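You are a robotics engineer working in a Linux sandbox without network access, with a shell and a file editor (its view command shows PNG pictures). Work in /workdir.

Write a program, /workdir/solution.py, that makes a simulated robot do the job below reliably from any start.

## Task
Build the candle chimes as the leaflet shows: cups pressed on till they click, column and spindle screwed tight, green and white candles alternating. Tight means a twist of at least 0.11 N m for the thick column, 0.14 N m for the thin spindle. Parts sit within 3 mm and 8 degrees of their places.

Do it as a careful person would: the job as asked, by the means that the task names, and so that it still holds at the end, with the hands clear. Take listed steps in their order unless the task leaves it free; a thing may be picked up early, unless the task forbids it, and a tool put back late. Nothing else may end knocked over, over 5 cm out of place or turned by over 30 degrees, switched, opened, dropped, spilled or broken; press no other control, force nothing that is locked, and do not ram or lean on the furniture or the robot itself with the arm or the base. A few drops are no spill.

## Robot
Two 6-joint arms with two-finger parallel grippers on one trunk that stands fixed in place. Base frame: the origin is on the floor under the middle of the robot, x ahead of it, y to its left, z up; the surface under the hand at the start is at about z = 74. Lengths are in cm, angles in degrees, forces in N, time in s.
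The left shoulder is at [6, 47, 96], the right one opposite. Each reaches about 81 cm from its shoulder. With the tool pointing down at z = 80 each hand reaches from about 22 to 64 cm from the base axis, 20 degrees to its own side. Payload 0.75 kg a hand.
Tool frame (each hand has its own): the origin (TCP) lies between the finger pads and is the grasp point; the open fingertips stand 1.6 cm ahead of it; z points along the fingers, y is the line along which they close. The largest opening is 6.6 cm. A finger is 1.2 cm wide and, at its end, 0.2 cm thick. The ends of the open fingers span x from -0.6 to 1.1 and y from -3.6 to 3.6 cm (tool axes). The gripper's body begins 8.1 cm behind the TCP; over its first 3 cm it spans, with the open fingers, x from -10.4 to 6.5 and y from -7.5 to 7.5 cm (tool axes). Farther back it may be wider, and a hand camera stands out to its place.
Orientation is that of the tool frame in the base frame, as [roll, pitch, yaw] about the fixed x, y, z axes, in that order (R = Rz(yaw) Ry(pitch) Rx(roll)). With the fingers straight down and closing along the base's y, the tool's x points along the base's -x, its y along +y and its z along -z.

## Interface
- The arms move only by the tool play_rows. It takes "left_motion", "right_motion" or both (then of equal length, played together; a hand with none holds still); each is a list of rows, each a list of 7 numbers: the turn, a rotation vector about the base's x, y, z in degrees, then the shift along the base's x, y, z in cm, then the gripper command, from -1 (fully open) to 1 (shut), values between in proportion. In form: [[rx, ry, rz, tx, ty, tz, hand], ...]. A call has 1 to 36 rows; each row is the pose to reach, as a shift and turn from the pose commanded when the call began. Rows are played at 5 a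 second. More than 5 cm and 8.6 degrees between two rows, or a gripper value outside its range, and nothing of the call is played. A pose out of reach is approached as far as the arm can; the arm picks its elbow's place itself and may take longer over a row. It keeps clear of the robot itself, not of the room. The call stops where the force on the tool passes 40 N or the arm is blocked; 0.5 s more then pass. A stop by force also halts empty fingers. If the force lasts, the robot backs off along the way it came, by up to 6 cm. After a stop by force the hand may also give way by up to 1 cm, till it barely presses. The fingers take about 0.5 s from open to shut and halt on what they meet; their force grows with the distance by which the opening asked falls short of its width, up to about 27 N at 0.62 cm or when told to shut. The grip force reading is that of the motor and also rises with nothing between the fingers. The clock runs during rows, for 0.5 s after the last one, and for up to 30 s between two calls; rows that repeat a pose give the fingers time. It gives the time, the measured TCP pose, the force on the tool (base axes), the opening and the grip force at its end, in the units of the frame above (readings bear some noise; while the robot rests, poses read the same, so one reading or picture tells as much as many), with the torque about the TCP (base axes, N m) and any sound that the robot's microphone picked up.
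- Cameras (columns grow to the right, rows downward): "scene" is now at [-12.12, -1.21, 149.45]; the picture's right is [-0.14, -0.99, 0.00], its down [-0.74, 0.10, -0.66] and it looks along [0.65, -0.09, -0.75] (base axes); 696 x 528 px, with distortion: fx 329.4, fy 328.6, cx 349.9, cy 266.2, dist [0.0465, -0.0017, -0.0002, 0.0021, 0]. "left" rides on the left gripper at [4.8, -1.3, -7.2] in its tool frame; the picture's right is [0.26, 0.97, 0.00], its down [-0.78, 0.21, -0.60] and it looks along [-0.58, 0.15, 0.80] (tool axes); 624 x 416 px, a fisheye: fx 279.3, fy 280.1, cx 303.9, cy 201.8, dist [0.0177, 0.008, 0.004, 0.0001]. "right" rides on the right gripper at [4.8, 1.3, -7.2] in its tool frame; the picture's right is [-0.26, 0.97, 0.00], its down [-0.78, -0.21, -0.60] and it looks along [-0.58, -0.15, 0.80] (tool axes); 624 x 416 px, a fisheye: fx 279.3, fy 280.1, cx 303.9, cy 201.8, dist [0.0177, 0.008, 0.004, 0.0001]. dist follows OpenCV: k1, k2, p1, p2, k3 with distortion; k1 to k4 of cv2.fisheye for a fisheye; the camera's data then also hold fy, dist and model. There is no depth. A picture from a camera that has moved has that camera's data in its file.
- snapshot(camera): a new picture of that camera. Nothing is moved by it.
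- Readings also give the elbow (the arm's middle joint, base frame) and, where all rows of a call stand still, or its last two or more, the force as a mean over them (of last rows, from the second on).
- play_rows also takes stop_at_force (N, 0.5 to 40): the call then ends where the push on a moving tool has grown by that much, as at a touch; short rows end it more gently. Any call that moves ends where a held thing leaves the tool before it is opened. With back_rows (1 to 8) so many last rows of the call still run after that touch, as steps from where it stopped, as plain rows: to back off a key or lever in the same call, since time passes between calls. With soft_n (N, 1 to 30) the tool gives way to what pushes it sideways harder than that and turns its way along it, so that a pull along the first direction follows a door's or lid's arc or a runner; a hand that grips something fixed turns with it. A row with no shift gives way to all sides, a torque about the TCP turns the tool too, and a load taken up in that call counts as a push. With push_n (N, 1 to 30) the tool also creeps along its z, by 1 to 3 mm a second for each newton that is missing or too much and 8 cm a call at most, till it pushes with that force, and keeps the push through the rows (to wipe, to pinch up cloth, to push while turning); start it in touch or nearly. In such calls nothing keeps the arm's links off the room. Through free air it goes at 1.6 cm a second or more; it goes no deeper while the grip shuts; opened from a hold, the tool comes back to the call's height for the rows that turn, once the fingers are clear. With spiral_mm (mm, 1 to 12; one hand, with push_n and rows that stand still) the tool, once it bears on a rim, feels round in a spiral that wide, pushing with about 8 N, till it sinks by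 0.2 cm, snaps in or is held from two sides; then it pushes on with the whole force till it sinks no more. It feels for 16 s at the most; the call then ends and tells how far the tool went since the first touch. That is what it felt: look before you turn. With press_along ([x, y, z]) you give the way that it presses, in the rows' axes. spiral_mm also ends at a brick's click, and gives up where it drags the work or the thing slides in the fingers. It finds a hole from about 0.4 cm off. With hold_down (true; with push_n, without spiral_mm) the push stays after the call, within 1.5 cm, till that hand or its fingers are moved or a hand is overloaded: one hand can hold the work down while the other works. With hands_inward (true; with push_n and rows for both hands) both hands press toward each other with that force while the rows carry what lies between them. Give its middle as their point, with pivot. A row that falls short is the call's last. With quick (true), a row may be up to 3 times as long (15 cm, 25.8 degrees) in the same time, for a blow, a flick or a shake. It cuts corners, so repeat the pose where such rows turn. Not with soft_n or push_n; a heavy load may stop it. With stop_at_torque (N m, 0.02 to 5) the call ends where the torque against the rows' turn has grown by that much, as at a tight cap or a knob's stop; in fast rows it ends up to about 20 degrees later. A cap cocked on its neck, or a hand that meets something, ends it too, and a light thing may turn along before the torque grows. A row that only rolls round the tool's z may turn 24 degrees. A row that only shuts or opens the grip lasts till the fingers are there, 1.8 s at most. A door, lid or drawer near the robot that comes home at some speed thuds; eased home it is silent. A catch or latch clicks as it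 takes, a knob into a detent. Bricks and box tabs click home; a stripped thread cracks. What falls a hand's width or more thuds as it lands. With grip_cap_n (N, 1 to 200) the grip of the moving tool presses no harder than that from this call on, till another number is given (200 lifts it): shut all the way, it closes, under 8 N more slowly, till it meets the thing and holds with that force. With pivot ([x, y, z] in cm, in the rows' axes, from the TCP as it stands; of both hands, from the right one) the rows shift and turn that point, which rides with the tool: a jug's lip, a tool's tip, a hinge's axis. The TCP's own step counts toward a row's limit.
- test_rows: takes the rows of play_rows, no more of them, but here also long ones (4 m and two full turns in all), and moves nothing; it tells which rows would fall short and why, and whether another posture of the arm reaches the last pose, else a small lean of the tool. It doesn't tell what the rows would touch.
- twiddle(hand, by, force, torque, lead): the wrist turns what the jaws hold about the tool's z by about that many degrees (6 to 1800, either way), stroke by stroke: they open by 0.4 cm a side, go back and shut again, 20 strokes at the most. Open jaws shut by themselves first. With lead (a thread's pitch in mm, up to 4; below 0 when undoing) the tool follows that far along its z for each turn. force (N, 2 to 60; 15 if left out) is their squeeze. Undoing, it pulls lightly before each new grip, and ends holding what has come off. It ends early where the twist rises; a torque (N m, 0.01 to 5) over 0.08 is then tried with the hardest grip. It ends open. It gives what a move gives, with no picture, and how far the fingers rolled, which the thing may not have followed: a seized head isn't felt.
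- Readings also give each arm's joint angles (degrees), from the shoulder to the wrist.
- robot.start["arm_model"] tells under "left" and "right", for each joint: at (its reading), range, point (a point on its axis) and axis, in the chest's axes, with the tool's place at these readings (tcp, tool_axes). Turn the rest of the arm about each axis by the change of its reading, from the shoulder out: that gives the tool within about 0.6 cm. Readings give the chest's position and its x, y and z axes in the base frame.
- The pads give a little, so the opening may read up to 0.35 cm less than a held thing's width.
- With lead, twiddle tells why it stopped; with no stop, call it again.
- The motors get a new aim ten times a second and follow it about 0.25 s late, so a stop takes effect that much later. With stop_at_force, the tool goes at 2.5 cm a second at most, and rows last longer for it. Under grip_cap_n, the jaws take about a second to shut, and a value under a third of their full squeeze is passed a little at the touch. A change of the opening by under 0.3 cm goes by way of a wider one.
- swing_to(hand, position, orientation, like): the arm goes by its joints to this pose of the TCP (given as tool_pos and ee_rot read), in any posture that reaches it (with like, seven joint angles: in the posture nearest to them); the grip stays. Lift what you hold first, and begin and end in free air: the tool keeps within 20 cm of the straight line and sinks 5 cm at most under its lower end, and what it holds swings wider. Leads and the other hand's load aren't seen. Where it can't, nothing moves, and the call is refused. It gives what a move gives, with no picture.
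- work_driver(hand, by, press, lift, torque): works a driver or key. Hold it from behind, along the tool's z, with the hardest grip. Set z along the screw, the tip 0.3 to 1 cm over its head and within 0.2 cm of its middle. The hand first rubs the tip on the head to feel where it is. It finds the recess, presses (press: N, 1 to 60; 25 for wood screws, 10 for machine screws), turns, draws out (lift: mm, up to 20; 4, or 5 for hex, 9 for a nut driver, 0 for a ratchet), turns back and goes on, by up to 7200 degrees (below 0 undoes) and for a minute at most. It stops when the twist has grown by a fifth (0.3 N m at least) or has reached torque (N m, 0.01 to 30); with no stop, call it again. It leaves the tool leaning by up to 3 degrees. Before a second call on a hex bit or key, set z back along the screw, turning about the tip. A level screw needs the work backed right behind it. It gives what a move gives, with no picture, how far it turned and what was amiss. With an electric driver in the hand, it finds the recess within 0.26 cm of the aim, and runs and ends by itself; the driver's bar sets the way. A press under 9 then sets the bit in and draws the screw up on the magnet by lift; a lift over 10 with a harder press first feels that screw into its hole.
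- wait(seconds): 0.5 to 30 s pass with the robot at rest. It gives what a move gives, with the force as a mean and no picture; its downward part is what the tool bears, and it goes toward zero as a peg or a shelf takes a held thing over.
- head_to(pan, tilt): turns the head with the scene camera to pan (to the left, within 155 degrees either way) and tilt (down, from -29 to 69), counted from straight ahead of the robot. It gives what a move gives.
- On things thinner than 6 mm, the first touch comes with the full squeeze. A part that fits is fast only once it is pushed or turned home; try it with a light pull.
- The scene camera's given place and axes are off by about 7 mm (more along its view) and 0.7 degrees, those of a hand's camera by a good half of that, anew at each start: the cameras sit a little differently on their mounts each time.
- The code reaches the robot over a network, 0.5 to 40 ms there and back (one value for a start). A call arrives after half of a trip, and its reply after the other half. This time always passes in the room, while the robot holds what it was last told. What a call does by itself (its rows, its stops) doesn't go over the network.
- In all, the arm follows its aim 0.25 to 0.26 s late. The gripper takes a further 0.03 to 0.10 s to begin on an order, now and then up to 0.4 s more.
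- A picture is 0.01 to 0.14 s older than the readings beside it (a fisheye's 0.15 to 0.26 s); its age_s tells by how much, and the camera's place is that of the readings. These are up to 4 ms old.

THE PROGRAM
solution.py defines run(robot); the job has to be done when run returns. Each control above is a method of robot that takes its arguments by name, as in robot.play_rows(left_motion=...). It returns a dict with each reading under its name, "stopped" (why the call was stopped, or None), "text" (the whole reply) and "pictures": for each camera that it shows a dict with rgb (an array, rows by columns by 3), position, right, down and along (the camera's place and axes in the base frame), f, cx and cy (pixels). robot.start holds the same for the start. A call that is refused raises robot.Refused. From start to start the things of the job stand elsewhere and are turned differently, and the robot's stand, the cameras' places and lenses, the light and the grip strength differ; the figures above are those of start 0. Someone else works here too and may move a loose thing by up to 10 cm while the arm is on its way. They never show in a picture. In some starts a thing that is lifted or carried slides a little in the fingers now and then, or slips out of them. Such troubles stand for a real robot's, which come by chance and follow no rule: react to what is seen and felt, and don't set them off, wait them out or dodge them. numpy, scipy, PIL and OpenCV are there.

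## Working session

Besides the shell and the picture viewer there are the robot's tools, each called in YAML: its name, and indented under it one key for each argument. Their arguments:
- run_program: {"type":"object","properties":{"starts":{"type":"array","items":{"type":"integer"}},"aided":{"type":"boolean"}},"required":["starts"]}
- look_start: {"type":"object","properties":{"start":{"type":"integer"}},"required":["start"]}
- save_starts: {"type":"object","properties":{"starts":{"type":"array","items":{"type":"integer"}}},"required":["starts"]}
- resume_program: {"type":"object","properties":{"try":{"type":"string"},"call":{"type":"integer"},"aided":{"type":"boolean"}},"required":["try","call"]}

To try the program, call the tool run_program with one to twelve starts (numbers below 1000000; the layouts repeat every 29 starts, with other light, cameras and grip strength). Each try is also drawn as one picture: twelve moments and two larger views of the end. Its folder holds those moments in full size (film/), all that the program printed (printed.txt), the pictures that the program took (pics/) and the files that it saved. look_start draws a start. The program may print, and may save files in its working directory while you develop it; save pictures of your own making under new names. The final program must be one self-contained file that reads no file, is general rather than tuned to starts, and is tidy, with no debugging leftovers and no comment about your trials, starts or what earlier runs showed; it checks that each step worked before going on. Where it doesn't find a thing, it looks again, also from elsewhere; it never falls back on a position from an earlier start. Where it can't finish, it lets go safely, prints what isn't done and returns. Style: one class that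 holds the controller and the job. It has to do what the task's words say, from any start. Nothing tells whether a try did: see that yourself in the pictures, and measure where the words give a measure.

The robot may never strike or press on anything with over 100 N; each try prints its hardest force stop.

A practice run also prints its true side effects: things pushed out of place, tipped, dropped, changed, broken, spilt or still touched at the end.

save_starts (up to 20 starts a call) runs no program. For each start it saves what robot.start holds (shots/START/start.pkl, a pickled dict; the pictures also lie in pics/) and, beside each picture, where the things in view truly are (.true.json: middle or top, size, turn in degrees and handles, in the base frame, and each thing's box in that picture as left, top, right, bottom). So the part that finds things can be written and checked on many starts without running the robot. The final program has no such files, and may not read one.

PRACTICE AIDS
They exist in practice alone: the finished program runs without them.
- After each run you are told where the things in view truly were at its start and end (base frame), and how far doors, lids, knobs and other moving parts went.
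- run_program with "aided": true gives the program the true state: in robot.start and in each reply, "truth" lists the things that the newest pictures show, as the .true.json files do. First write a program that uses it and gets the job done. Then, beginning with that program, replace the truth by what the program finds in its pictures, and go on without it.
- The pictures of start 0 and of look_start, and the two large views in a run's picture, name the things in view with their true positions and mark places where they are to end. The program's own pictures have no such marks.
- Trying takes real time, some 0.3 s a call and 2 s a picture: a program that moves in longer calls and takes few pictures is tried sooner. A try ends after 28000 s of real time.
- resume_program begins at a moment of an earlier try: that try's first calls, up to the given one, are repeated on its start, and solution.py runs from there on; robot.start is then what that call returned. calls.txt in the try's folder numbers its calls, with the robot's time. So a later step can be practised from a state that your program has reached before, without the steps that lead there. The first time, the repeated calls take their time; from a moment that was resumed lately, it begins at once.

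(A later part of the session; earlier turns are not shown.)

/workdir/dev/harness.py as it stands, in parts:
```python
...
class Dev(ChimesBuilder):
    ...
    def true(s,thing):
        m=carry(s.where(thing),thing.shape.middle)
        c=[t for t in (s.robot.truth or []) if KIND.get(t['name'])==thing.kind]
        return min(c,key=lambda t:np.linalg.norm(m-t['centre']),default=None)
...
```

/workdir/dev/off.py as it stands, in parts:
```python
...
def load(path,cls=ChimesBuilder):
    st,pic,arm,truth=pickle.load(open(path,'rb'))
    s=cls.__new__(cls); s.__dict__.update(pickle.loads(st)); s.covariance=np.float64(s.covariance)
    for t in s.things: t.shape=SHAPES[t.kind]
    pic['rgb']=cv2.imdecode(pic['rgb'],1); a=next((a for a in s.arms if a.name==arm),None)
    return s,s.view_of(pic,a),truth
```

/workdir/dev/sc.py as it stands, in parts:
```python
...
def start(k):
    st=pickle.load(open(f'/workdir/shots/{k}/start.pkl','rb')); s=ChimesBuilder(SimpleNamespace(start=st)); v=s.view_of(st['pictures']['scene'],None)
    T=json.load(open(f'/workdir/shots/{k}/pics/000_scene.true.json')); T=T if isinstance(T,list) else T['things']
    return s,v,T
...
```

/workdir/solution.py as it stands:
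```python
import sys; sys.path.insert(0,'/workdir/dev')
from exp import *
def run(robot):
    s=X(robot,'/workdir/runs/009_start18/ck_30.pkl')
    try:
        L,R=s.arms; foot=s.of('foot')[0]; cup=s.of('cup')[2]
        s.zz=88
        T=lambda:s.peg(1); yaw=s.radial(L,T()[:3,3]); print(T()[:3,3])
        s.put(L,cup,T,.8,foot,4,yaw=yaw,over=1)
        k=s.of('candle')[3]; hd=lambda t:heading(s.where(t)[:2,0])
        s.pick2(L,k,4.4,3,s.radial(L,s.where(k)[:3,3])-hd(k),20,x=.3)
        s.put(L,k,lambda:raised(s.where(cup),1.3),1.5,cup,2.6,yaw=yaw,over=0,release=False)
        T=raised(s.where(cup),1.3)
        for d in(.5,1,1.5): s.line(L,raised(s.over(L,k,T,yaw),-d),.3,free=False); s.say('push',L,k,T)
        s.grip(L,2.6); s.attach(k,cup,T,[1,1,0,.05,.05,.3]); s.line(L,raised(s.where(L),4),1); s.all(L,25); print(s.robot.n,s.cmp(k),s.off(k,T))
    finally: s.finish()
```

```bash
cd /workdir; cat dev/harness.py dev/exp.py dev/off.py dev/sc.py dev/sh.py dev/t12.py dev/lay.py dev/mont.py; ls runs | tail -5; nproc; free -g
```

```text
import sys,pickle,time,os,copy
sys.path.insert(0,'/workdir/dev')
import main
from main import *
np.set_printoptions(precision=2,suppress=True,linewidth=200)
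KIND={'chimes foot':'foot','candle cup':'cup','bell':'bell','thick column':'column','thin spindle':'spindle','green chime candle':'candle','white chime candle':'candle','clover striker':'striker','fan wheel':'wheel','bell bar':'bar'}
LOG=None
def log(*a):
    global LOG
    if LOG is None: LOG=open('log.txt','w')
    print(*a,file=LOG,flush=True)
class Spy:
    def __init__(s,r): s.r=r; s.start=r.start; s.Refused=r.Refused; s.n=0; s.truth=r.start.get('truth'); s.calls=[]; s.loud=True
    def __getattr__(s,k):
        def f(**kw):
            r=getattr(s.r,k)(**kw); s.n+=1; s.truth=r.get('truth')
            s.calls.append((s.n,k,kw,{a:b for a,b in r.items() if a not in('pictures',)}))
            e=[l for l in r['text'].split('\n') if not l.startswith(('time','left_','right_','chest','head','left joints','right joints','truth','taken'))]
            if e:
                log(s.n,'  >>',e)
                if s.loud: print(s.n,'  >>',e)
            return r
        return f
class Dev(ChimesBuilder):
    def __init__(s,robot,ckpt=None):
        spy=Spy(robot); s.cur=None; os.makedirs('ov',exist_ok=True)
        if ckpt:
            d=pickle.load(open(ckpt,'rb')); spy.n=d.pop('n'); s.__dict__.update(d); s.robot=spy
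            for t in s.things: t.shape=SHAPES[t.kind]
        else: super().__init__(spy)
    def state(s):
        d={k:v for k,v in s.__dict__.items() if k not in('robot','cur')}; d['n']=s.robot.n
        sh=[t.shape for t in s.things]
        for t in s.things: t.shape=None
        b=pickle.dumps(d)
        for t,x in zip(s.things,sh): t.shape=x
        return b
    def ckpt(s,tag=''):
        open(f'ck_{s.robot.n}.pkl','wb').write(s.state()); log('CKPT',s.robot.n,tag,s.reading['time'])
    def flush(s):
        if s.cur is not None: cv2.imwrite(f'ov/{s.cur.n:04d}.jpg',s.cur.ov[::-1,::-1,::-1] if s.cur.arm else s.cur.ov[...,::-1],[1,92])
        s.cur=None
    def view_of(s,picture,arm):
        s.flush(); v=super().view_of(picture,arm); v.n=s.robot.n; v.ov=cv2.resize(v.rgb,None,fx=2,fy=2,interpolation=cv2.INTER_CUBIC); s.cur=v
        cov=s.covariance; s.covariance=np.float32(cov)
        pickle.dump((s.state(),dict(picture,rgb=cv2.imencode('.png',picture['rgb'])[1]),arm and arm.name,s.robot.truth),open(f'ov/{v.n:04d}.pkl','wb')); s.covariance=cov
        return v
    def true(s,thing):
        m=carry(s.where(thing),thing.shape.middle)
        c=[t for t in (s.robot.truth or []) if KIND.get(t['name'])==thing.kind]
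        return min(c,key=lambda t:np.linalg.norm(m-t['centre']),default=None)
    def cmp(s,thing):
        W=s.where(thing); m=carry(W,thing.shape.middle); t=s.true(thing)
        return f"{thing.kind} est {m} yaw {heading(W[:2,0]):.1f} lean {lean(W):.1f}"+(f" | true {t['centre']} {t['yaw']} {t['tilt']}" if t else '')
    def measure(s,view,item,solid,place,others,*a,**k):
        t0=time.process_time(); f=super().measure(view,item,solid,place,others,*a,**k)
        if f:
            for u in project(view,carry(s.where(item) if hasattr(item,'kind') and f.good else place if f.good else f.pose,f.edges.points)): cv2.circle(view.ov,(int(u[0]*2+1),int(u[1]*2+1)),1,(0,0,255) if f.good else (255,0,0),-1)
            log(view.n,'  fit','ok ' if f.good else 'BAD','sc %.2f sur %.1f vis %.2f t %.2f'%(f.score,f.surprise,f.edges.share,time.process_time()-t0),f.twist,s.cmp(item) if hasattr(item,'kind') else 'finger')
        return f
    def finish(s):
        s.flush(); pickle.dump(s.robot.calls,open('calls.pkl','wb'))
from harness import *
DOWN=spin(EY,180)
def tool(p,yaw,pitch=0): return pose(p,EZ*yaw)@spin(EY,-pitch)@DOWN
class X(Dev):
    def radial(s,arm,p): return heading(np.array(p[:2])-arm.shoulder[:2,3])
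    def jgo(s,arm,goal):
        a=s.read_joints(arm);b=s.joints_for(arm,goal);n=int(max(abs(b-a))/7)+2
        s.follow(arm,[a+(b-a)*(k+1)/n for k in range(n)])
    def hop(s,arm,goal,z=90):
        w=s.where(arm)
        if w[2,3]<z-1: s.line(arm,raised(w,z-w[2,3]),2.5,rest=0)
        s.jgo(arm,raised(goal,max(0,z-goal[2,3])))
        if goal[2,3]<z: s.line(arm,goal,2)
    def park(s,arm): s.hop(arm,tool([32,-47*arm.side,98],0))
    def all(s,arm,r=30):
        v=s.look(arm)
        for t in sorted(s.things,key=lambda t:-t.shape.radius/np.linalg.norm(s.where(t)[:3,3]-v.pose[:3,3])):
            if np.linalg.norm(s.where(t)[:3,3]-v.pose[:3,3])<r and t.kind not in('rack','block'): s.track(v,t)
        return v
    def seed(s,extra=()):
        rng=np.random.default_rng(0)
        for t in list(s.robot.truth)+list(extra):
            k=KIND[t['name']]; s.new_thing(k,pose(np.r_[t['centre'][:2]+rng.normal(0,.2,2),t['foot_top_z'][0]],EZ*t['yaw']),[0,0,2*(k in('foot','bar','wheel','striker')),.2,.2,0.01],t['name'][:5])
        for k,n in (('candle','rack'),('striker','block')):
            m=[t.local for t in s.things if t.kind==k]; p=m[0].copy(); p[:3,3]=np.r_[np.mean(m,0)[:2,3],74]; s.new_thing(n,p,[0,0,1,.2,.2,0])
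    def of(s,k): return [t for t in s.things if t.kind==k]
    def calib(s,arm):
        f=s.where(s.of('foot')[0])[:3,3]; a=s.radial(arm,f)
        for d,z,yaw,pitch in [(10,92,0,0),(10,88,60,0),(10,88,-60,10)]:
            s.jgo(arm,tool(f*[1,1,0]+carry(spin(EZ,a),np.array([-d,0,z])),a+yaw,pitch)); v=s.all(arm,45)
            if not yaw: s.track_fingers(v)
    def rel(s,arm,t):
        L=inverse(s.where(arm))@s.where(t); return L[:3,3],turn_of(DOWN@L@spin(EZ,-heading((DOWN@L)[:2,0])))[:2]
    def pick(s,arm,t,zg,op,yaw=None,pitch=0,x=.1,**kw):
        def G():
            p=s.where(t)[:3,3]; return tool(p+EZ*zg,s.radial(arm,p) if yaw is None else yaw,pitch)@pose(-EX*x)
        arm.opening=op
        s.hop(arm,raised(G(),t.shape.middle[2]*2-zg+4)); s.all(arm,25)
        s.settle(arm,raised(G(),1),.1); s.settle(arm,G(),.08,pace=.4)
        print('miss',twist_between(s.where(arm),G()))
        w=s.grip(arm,0,3,**kw); L=inverse(s.where(arm))@s.where(t); print('width',w,s.reading[arm.name+'_grip_force'],s.rel(arm,t)); L[1,3]=0
        s.attach(t,arm,s.where(arm)@L,[1.5,2,2*(t.kind in('bar','wheel','striker','foot')),.15,.08,.15])
        s.line(arm,raised(s.where(arm),3),1); v=s.all(arm,20); print('held',s.rel(arm,t),s.cmp(t),s.reading[arm.name+'_opening'])
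    def F(s,arm): return np.array(s.reading[arm.name+'_force'])
    def over(s,arm,t,T,yaw=None):
        """tool pose that puts thing t at T; yaw free if yaw given"""
        G=T@inverse(t.local)
        if yaw is not None:
            d=yaw-heading(-G[:2,0]); G=T@spin(EZ,d)@inverse(t.local)
        return G
    def peg(s,k): return s.where(s.of('foot')[0])@spin(EZ,45+90*k)@pose((PEG_RADIUS,0,.78))
    def off(s,t,T): return (inverse(T)@s.where(t))[:3,3]
    def tr(s,t):
        q=s.true(t); return q and (q['centre'],q['yaw'],q['tilt'])
    def say(s,tag,arm,t,T): print(s.robot.n,tag,'d',s.where(t)[:3,3]-T[:3,3],'F',s.F(arm),'T',s.reading[arm.name+'_ft_torque'],'op',s.reading[arm.name+'_opening'],s.tr(t),'t',s.reading['time'])
    def pick2(s,arm,t,htip,op,yaw,pitch=0,x=.2):
        "yaw in the thing's frame"
        G=lambda:s.where(t)@tool((0,0,htip+.58*np.cos(np.radians(pitch))+.63*np.sin(np.radians(pitch))),yaw,pitch)@pose((-x,0,-.9))
        arm.opening=op
        s.hop(arm,raised(G(),t.shape.middle[2]*2-htip+2.5),z=s.zz); s.all(arm,25)
        s.settle(arm,raised(G(),1),.15); s.settle(arm,G(),.1,pace=.4)
        w=s.grip(arm,0,3); L=inverse(s.where(arm))@s.where(t); print('width',w,s.rel(arm,t)); 
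        s.attach(t,arm,s.where(arm)@L,[1.5,1.5,2*(t.kind in('bar','wheel','striker','foot')),.12,.12,.1])
        s.line(arm,raised(s.where(arm),5),1); v=s.all(arm,22); print('held',s.rel(arm,t),s.cmp(t))
    zz=92
    def put(s,arm,t,T,h,parent,op,yaw=None,release=True,over=.4):
        G=lambda h:raised(s.over(arm,t,T(),yaw),h)
        s.hop(arm,G(h+2),z=s.zz); s.all(arm,25)
        s.settle(arm,G(h+.5),.1); s.all(arm,25); s.say('hover',arm,t,T())
        s.settle(arm,G(h+.3),.08); s.say('hover',arm,t,T()); s.ckpt()
        s.line(arm,G(-over),.3,free=False); s.say('down',arm,t,T()); s.ckpt()
        if release:
            s.grip(arm,op); s.attach(t,parent,T(),[1,1,3*(t.kind in('bar','wheel','striker')),.05,.05,.3])
            s.line(arm,raised(s.where(arm),4),1); s.all(arm,25); print(s.robot.n,s.cmp(t),s.off(t,T())); s.ckpt()
"""offline: load per-picture state"""
import sys,pickle,glob; sys.path.insert(0,'/workdir/dev')
from main import *
from mont import mont,crop
np.set_printoptions(precision=2,suppress=True,linewidth=200)
def load(path,cls=ChimesBuilder):
    st,pic,arm,truth=pickle.load(open(path,'rb'))
    s=cls.__new__(cls); s.__dict__.update(pickle.loads(st)); s.covariance=np.float64(s.covariance)
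    for t in s.things: t.shape=SHAPES[t.kind]
    pic['rgb']=cv2.imdecode(pic['rgb'],1); a=next((a for a in s.arms if a.name==arm),None)
    return s,s.view_of(pic,a),truth
from off import *
import json
def start(k):
    st=pickle.load(open(f'/workdir/shots/{k}/start.pkl','rb')); s=ChimesBuilder(SimpleNamespace(start=st)); v=s.view_of(st['pictures']['scene'],None)
    T=json.load(open(f'/workdir/shots/{k}/pics/000_scene.true.json')); T=T if isinstance(T,list) else T['things']
    return s,v,T
if __name__=='__main__':
    ims=[]
    for k in range(0,29,2):
        s,v,T=start(k); c=project(v,np.array([[45,-8,74.]]))[0]; ims.append(crop(v.rgb,c,480,220,1.2,False))
    mont(ims,3,tags=range(0,29,2))
"""sh.py run [n ...] : montage of overlays"""
import sys,glob,cv2; sys.path.insert(0,'/workdir/dev')
from mont import *
a=sys.argv[1]; d=glob.glob(f'/workdir/runs/{a}*' if '_' not in a else f'/workdir/runs/{a}')[0]
ns=[x for x in sys.argv[2:] if x[0]!='-']; z='-z' in sys.argv
fs=[f'{d}/ov/{int(n):04d}.jpg' for n in ns] or sorted(glob.glob(d+'/ov/*.jpg'))[-6:]
ims=[cv2.imread(f)[...,::-1] for f in fs]
if z: ims=[i[120:620,330:970] for i in ims]
elif len(ims)>1: ims=[cv2.resize(i,None,fx=.5,fy=.5,interpolation=cv2.INTER_AREA) for i in ims]
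mont(ims,min(len(ims),2 if len(ims)<=4 else 3),tags=[f[-8:-4] for f in fs])
from sc import *
from harness import KIND
import time
cv2.setNumThreads(1)
SPEC=dict(foot=('brass',1,[0]),wheel=('brass',1,range(0,180,15)),rack=('wood',1,range(0,180,6)),block=('wood',1,range(0,180,9)),rest=('wood',1,range(0,180,10)),bar=('brass',1,range(0,180,9)),column=('brass',1,[0]),spindle=('brass',1,[0]),cup=('brass',4,[0]),bell=('steel',2,[0]))
def detect(v):
    M=table_maps(v); seen=M['seen']*(1-silhouette(v,shape(box(20,200,9.3)),pose((8.3,0,74)))); C=[]
    for k,(m,n,ys) in SPEC.items(): C+=[(k,p) for p in sightings(v,SHAPES[k],M[m],seen,[(y,0) for y in ys])]
    left={k:x[1] for k,x in SPEC.items()}; out=[]
    while True:
        R=[(*overlap(v,SHAPES[k],p,M[SPEC[k][0]],seen,3),k) for k,p in C if left[k]]
        R=[r for r in R if r[0]>.3]
        if not R: break
        sc,p,k=max(R,key=lambda r:r[0]); C=[(r[2],r[1]) for r in R]
        if sc<.5: break
        left[k]-=1; out.append((k,sc,p)); seen=seen*(1-cv2.dilate(silhouette(v,SHAPES[k],p),np.ones((3,3))))
    return out,M
if __name__=='__main__':
  for k in map(int,sys.argv[1:]):
    s,v,T=start(k); t0=time.time(); out,M=detect(v); o=[]
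    for kind,sc,p in out:
        d=[np.linalg.norm(p[:2,3]-t['centre'][:2]) for t in T if KIND.get(t['name'])==kind]
        o.append(f"{kind}:{sc:.2f}"+('' if d and min(d)<3.5 else ('!!' if d else '')+'(%d,%d)'%tuple(p[:2,3])))
    print(k,'%.0fs'%(time.time()-t0),' '.join(o))
  mont([np.uint8(255*np.clip(M[m],0,1)).T[::-1,::-1] for m in('brass','wood','steel','white','green','light')],2)
import json,numpy as np,cv2,sys
sys.path.insert(0,'/workdir/dev'); from mont import mont
ims=[]
for k in range(29):
    T=json.load(open(f'/workdir/shots/{k}/pics/000_scene.true.json'))
    T=T if isinstance(T,list) else T.get('things',T)
    S=2.4; im=np.full((int(70*S),int(125*S),3),255,np.uint8); P=lambda p:(int((55-p[1])*S),int((85-p[0])*S))
    for y in (47,-47): cv2.circle(im,P((6,y)),int(55*S),(200,200,200))
    cv2.line(im,P((18.3,55)),P((18.3,-70)),(0,0,0))
    for t in T:
        n=t['name']; r={'chimes foot':8,'fan wheel':7.3,'bell':1.7}.get(n,1.3)
        col={'chimes foot':(200,160,0),'fan wheel':(200,100,0),'bell':(120,120,120),'candle cup':(255,0,0),'thick column':(0,0,255),'thin spindle':(0,200,255),'bell bar':(200,0,200),'clover striker':(0,0,0)}.get(n,(0,160,0))
        if n=='bell bar':
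            a=np.radians(t['yaw']); d=5.4*np.array([np.cos(a),np.sin(a),0]); cv2.line(im,P(t['centre']+d),P(t['centre']-d),col,4)
        else: cv2.circle(im,P(t['centre']),int(r*S),col,-1)
    ims.append(im)
mont(ims,5,tags=range(29))
import pickle,sys,glob,numpy as np,cv2
def last(): return sorted(glob.glob('/workdir/runs/*'))[-1]
def load(r=None):
    d=last() if r is None else glob.glob(f'/workdir/runs/{int(r):03d}_*')[0]
    return pickle.load(open(d+'/log.pkl','rb'))
def mont(ims,cols,out='/workdir/m.png',tags=None):
    h=max(i.shape[0] for i in ims);w=max(i.shape[1] for i in ims);rows=-(-len(ims)//cols)
    M=np.zeros((rows*h,cols*w,3),np.uint8)
    for k,i in enumerate(ims):
        i=np.ascontiguousarray(i)
        if i.ndim==2: i=cv2.cvtColor(i,cv2.COLOR_GRAY2RGB)
        if tags: cv2.putText(i,str(tags[k]),(3,14),0,.45,(255,0,255),1)
        M[k//cols*h:k//cols*h+i.shape[0],k%cols*w:k%cols*w+i.shape[1]]=i
    cv2.imwrite(out,M[...,::-1])
def crop(im,c,w,h,s,flip=True):
    A=np.array([[1/s,0,c[0]-w/2],[0,1/s,c[1]-h/2]])
    o=cv2.warpAffine(im,A,(int(w*s),int(h*s)),flags=cv2.INTER_CUBIC|cv2.WARP_INVERSE_MAP)
    return o[::-1,::-1].copy() if flip else o
024_start18
025_start18
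026_start18
027_start18
028_start18
2
               total        used        free      shared  buff/cache   available
Mem:               3           0           3           0           0           3
Swap:              0           0           0
```

View /workdir/start0/pics/000_scene.png

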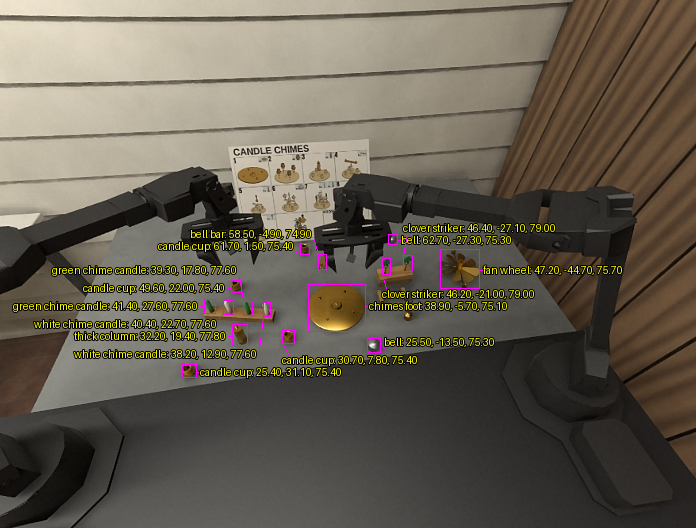

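```bash
cd /workdir/dev; export OMP_NUM_THREADS=1; python lay.py; python - <<'E'
import json
T=json.load(open('/workdir/shots/3/pics/000_scene.true.json'))
T=T if isinstance(T,list) else T['things']
print(T[0]); print([t['name'] for t in T])
import pickle
st=pickle.load(open('/workdir/shots/3/start.pkl','rb')); print(st.keys()); print(st['arm_model']['left'])
E
ls /workdir/runs/028_start18 /workdir/runs/028_start18/film
```

```text
{'name': 'chimes foot', 'centre': [48.6, -13.2, 75.1], 'size': [16.0, 16.0, 2.2], 'yaw': 98.0, 'tilt': 0, 'foot_top_z': [74.0, 76.2], 'box': [322, 219, 380, 264]}
['chimes foot', 'green chime candle', 'white chime candle', 'green chime candle', 'white chime candle', 'bell bar', 'bell', 'bell', 'fan wheel', 'clover striker', 'clover striker', 'candle cup', 'candle cup', 'candle cup', 'candle cup', 'thick column']
dict_keys(['stopped', 'text', 'time', 'left_tool_pos', 'left_ee_rot', 'left_force', 'left_ft_torque', 'left_opening', 'left_grip_force', 'left_joint angles', 'left_elbow', 'right_tool_pos', 'right_ee_rot', 'right_force', 'right_ft_torque', 'right_opening', 'right_grip_force', 'right_joint angles', 'right_elbow', 'chest position', 'chest axes', 'head pan, tilt', 'pictures', 'arm_model'])
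{'at': [53.17, 23.64, 0.0, 74.36, 0.13, 82.83, 53.12], 'range': [[-175.0, 175.0], [-104.0, 70.0], [0.0, 0.0], [2.0, 178.0], [-175.0, 175.0], [-105.0, 126.0], [-175.0, 175.0]], 'point': [[6.0, 47.0, -4.8], [6.0, 47.0, 0.0], [6.0, 47.0, 0.0], [16.48, 33.01, 25.1], [28.35, 17.15, 22.31], [34.29, 9.23, 20.92], [34.18, 9.33, 10.45]], 'axis': [[0.0, 0.0, -1.0], [0.8005, 0.5994, 0.0], [0.0, 0.0, 0.0], [0.8005, 0.5994, 0.0], [-0.5936, 0.7927, 0.1391], [0.8003, 0.5996, -0.0023], [0.0105, -0.0102, 0.9999]], 'slides': [False, False, False, False, False, False, False], 'tcp': [34.08, 9.43, 0.95], 'tool_axes': [[-1.0, -0.0002, 0.0097], [-0.0001, 0.9999, 0.0102], [-0.0097, 0.0102, -0.9999]]}
/workdir/runs/028_start18:
calls.pkl
calls.txt
ck_45.pkl
ck_46.pkl
ck_49.pkl
ck_66.pkl
ck_67.pkl
film
film.png
log.txt
ov
pics
printed.txt
solution.py

/workdir/runs/028_start18/film:
00_0s.png
01_15s.png
02_23s.png
03_39s.png
04_44s.png
05_56s.png
06_62s.png
07_74s.png
08_80s.png
09_92s.png
10_97s.png
11_106s.png
```

View /workdir/m.png

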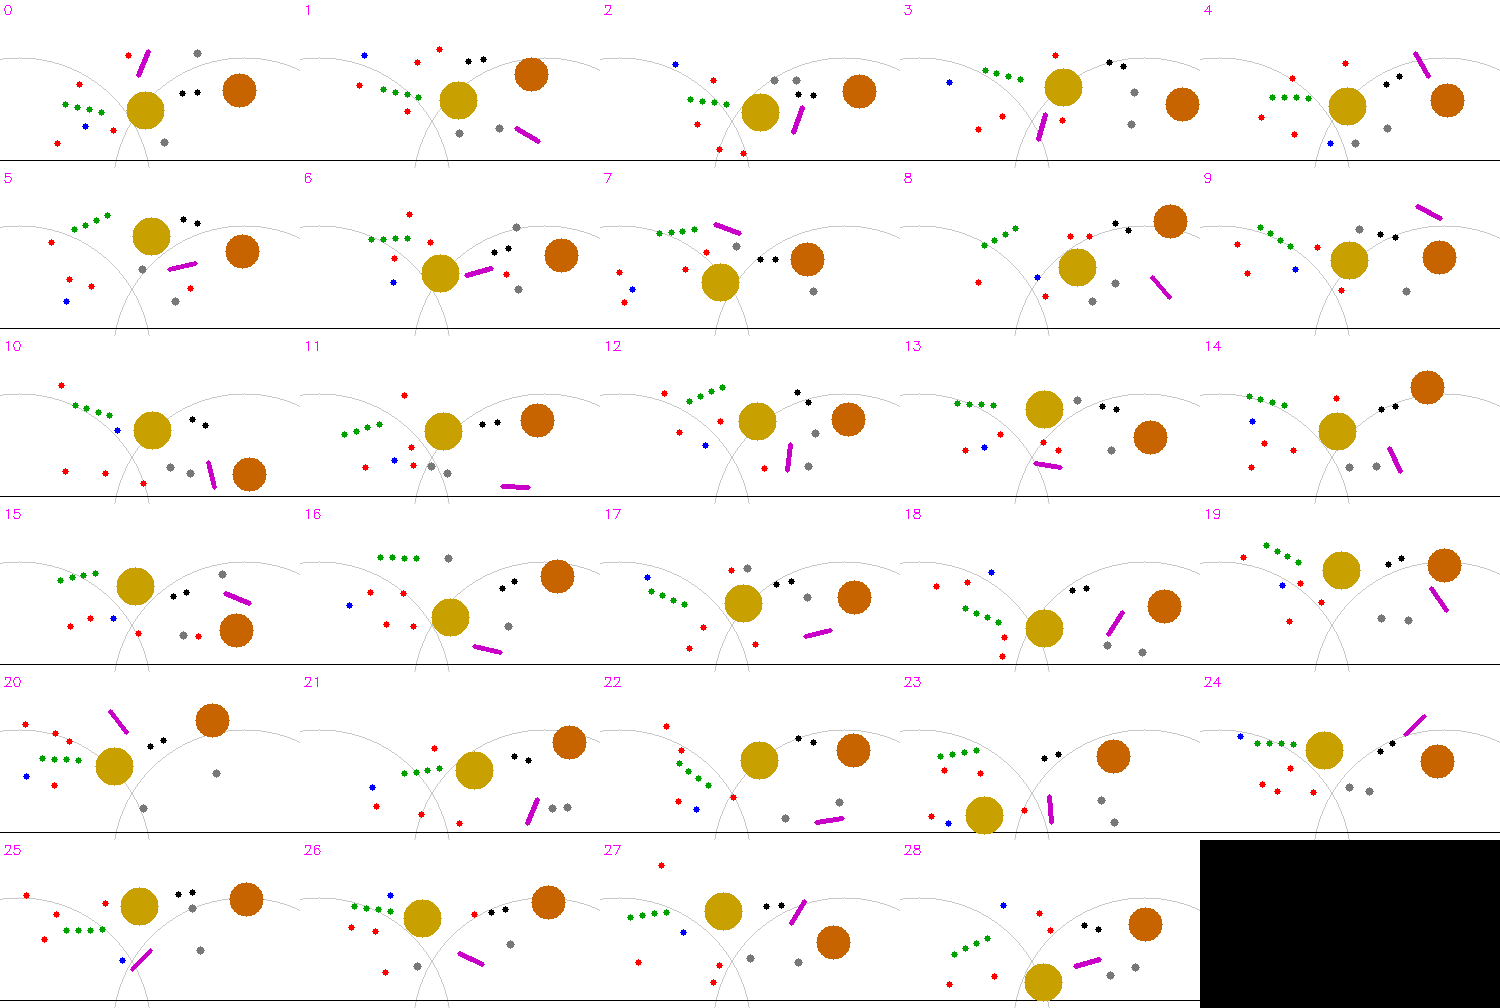

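```bash
cd /workdir; cat runs/0{09,1*,2*}*/log.txt | grep ' fit ' | python -c "
import sys,re,numpy as np,collections
D=collections.defaultdict(list)
for l in sys.stdin:
    m=re.search(r'sc (\S+) sur (\S+) vis (\S+) t (\S+) \[.*?\] (\w+)',l)
    if m: D[m[5]].append([float(x) for x in m.groups()[:4]])
np.set_printoptions(precision=2,suppress=True,linewidth=200)
for k,v in D.items():
    v=np.array(v); w=v[v[:,2]>.6]; u=v[v[:,2]<=.6]
    print(k,len(v),'vis>.6 sc',np.percentile(w[:,0],[0,5,25,50,90]) if len(w) else '', 'low vis',np.percentile(u[:,0],[0,25,50]) if len(u) else '','sur',np.percentile(v[:,1],[50,90,100]),'t',v[:,3].mean().round(2))
"; grep -h '>>' runs/*/log.txt | sed 's/^[0-9]* *>> //' | sed 's/[0-9.-]\+/N/g' | sort | uniq -c | sort -rn | cut -c1-330 | head -20; sed -n 1,60p runs/02[3-4]*/solution.py | cut -c1-220
```

```text
foot 38 vis>.6 sc [0.1  0.38 0.66 0.68 0.82] low vis [0.58 0.69 0.7 ] sur [1.2 4.2 9.2] t 0.05
bar 25 vis>.6 sc [0.07 0.14 0.62 0.72 0.76] low vis [0.04 0.14 0.64] sur [ 1.5  7.8 12.7] t 0.05
striker 13 vis>.6 sc [0.45 0.52 0.66 0.7  0.78] low vis [0.66 0.67 0.7 ] sur [0.2 1.3 1.7] t 0.03
candle 23 vis>.6 sc [0.21 0.44 0.57 0.71 0.78] low vis [0.67 0.77 0.81] sur [0.4  0.98 4.  ] t 0.03
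finger 4 vis>.6 sc [0.39 0.4  0.43 0.48 0.55] low vis [0.55 0.56 0.57] sur [16.25 20.56 22.  ] t 0.05
cup 26 vis>.6 sc [0.34 0.38 0.53 0.64 0.79] low vis [0.82 0.82 0.82] sur [0.45 1.25 6.1 ] t 0.03
bell 15 vis>.6 sc [0.27 0.28 0.39 0.56 0.68] low vis [0.22 0.34 0.36] sur [0.5  2.58 6.5 ] t 0.03
column 23 vis>.6 sc [0.35 0.4  0.51 0.58 0.71] low vis [0.13 0.46 0.54] sur [ 0.5  1.4 16.5] t 0.03
spindle 22 vis>.6 sc [0.25 0.31 0.47 0.61 0.79] low vis [0.11 0.15 0.19] sur [ 2.2  18.42 37.9 ] t 0.03
wheel 8 vis>.6 sc [0.79 0.79 0.8  0.81 0.84] low vis  sur [1.85 3.37 4.7 ] t 0.07
     11 ['fingers rolled: N', 'strokes: N', 'stopped: the jaws are shut, and hold nothing']
      3 ['stops so far: N']
      2 ['stops so far: N, the hardest at N N']
      2 ['stops so far: N, the hardest at N N', 'stopped in row N (left hand): the force on the tool passed its limit at N N (the readings are from after the stop); the commanded pose is now the measured one']
      2 ['heard: snap']
      1 ['stops so far: N', 'stopped in row N (right hand): the arm was blocked; the commanded pose is now the measured one']
      1 ['stopped in row N (right hand): the torque grew by the amount asked; the commanded pose is now the measured one']
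      1 ['heard: thud', 'fingers rolled: N', 'strokes: N', 'stopped: the grip shut on nothing']
      1 ['fingers rolled: N', 'strokes: N', 'stopped: the grip shut on nothing']
      1 ['fingers rolled: N', 'strokes: N', 'stopped: the arm has no room for the strokes']
      1 ["right hand out of reach, approached as far as the arm can: row N (row N: the arm would meet the robot's body; short by N cm and N degrees)"]
import sys; sys.path.insert(0,'/workdir/dev')
from exp import *
def run(robot):
    s=X(robot,'/workdir/runs/022_start18/ck_92.pkl')
    try:
        L,R=s.arms; foot=s.of('foot')[0]; c=s.of('column')[0]; bar=s.of('bar')[0]
        s.attach(bar,None,pose([35.19,-34.57,75.1],[16,3.7,148]),[1,1,1,.1,.1,.1])
        sp=s.new_thing('spindle',pose([38.8,-26.4,74]),[0,0,0,.2,.2,.01])
        s.swing(R,s.joints_for(R,tool([33,-36,94],0)))
        s.pick2(R,bar,-.1,4,180)
        s.zz=90
        s.put(R,bar,lambda:s.where(foot)@pose(EZ*7.58,EZ*-90),1.4,c,3.2)
        s.pick2(R,sp,.6,4.2,s.radial(R,[38.8,-26.4]),x=0)
        T=lambda:raised(s.where(foot),8.08)
        s.put(R,sp,T,.9,c,4,yaw=57+150,release=False,over=0)
        def roll(q6,**k):
            a=R.aim.copy(); a[5]=q6; ok=s.play(R,s.in_rows(R,[a]),**k)
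            print(s.robot.n,'q6 %.1f'%s.read_joints(R)[5],'d',s.where(sp)[:3,3]-T()[:3,3],'Tz',s.reading['right_ft_torque'][2],'op',s.reading['right_opening'],s.tr(sp),s.tr(bar)[1],s.tr(foot)[1]); return ok
        def grip(o): R.opening=o; s.play(R,[R.aim]*2)
        for k in range(5):
            if not roll(160,stop_at_torque=.17): break
            grip(3.6); roll(-160); grip(0); s.ckpt()
        roll(160,stop_at_torque=.2);roll(160,stop_at_torque=.25)
        s.grip(R,4); s.attach(sp,c,T(),[0,0,0,0,0,.1]); s.loosen(bar,[0,0,5,0,0,0]); s.loosen(foot,[0,0,1,.2,.2,0]); s.line(R,raised(s.where(R),10),1.5); s.all(R,30); s.ckpt(); print(s.robot.n,s.cmp(sp),s.cmp(bar))
    finally: s.finish()
import sys; sys.path.insert(0,'/workdir/dev')
from exp import *
def run(robot):
    s=X(robot,'/workdir/runs/023_start18/ck_143.pkl')
    try:
        L,R=s.arms; foot=s.of('foot')[0]; c=s.of('column')[0]; bar=s.of('bar')[0]; sp=s.of('spindle')[0]
        T=lambda:raised(s.where(foot),8.08)
        def roll(q6,pr=True,**k):
            a=R.aim.copy(); a[5]=q6; ok=s.play(R,s.in_rows(R,[a]),**k)
            if pr: print(s.robot.n,'q6 %.1f'%s.read_joints(R)[5],'d',s.where(R)[:3,3]-T()[:3,3],'Tz',s.reading['right_ft_torque'][2],'op',s.reading['right_opening'],s.tr(sp),s.tr(bar)[1],s.tr(foot))
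            return ok
        s.attach(sp,c,raised(T(),.7),[0,0,0,0,0,.1])
        for k in range(11):
            s.grip(R,3.8,1); roll(-163,False)
            W=s.where(R); G=tool(T()[:3,3]+EZ*(2.4+max(0,.7-.09*k)),heading(-W[:2,0])); s.settle(R,G,.12,3)
            s.grip(R,0,1)
            if k>5: s.ckpt()
            if not roll(163,stop_at_torque=.17): break
        s.grip(R,4); s.attach(sp,c,T(),[0,0,0,0,0,.1]); s.loosen(bar,[0,0,5,0,0,0]); s.loosen(foot,[0,0,1,.2,.2,0]); s.line(R,raised(s.where(R),10),1.5); s.all(R,30); s.ckpt(); print(s.robot.n,s.cmp(sp),s.cmp(bar))
    finally: s.finish()
```

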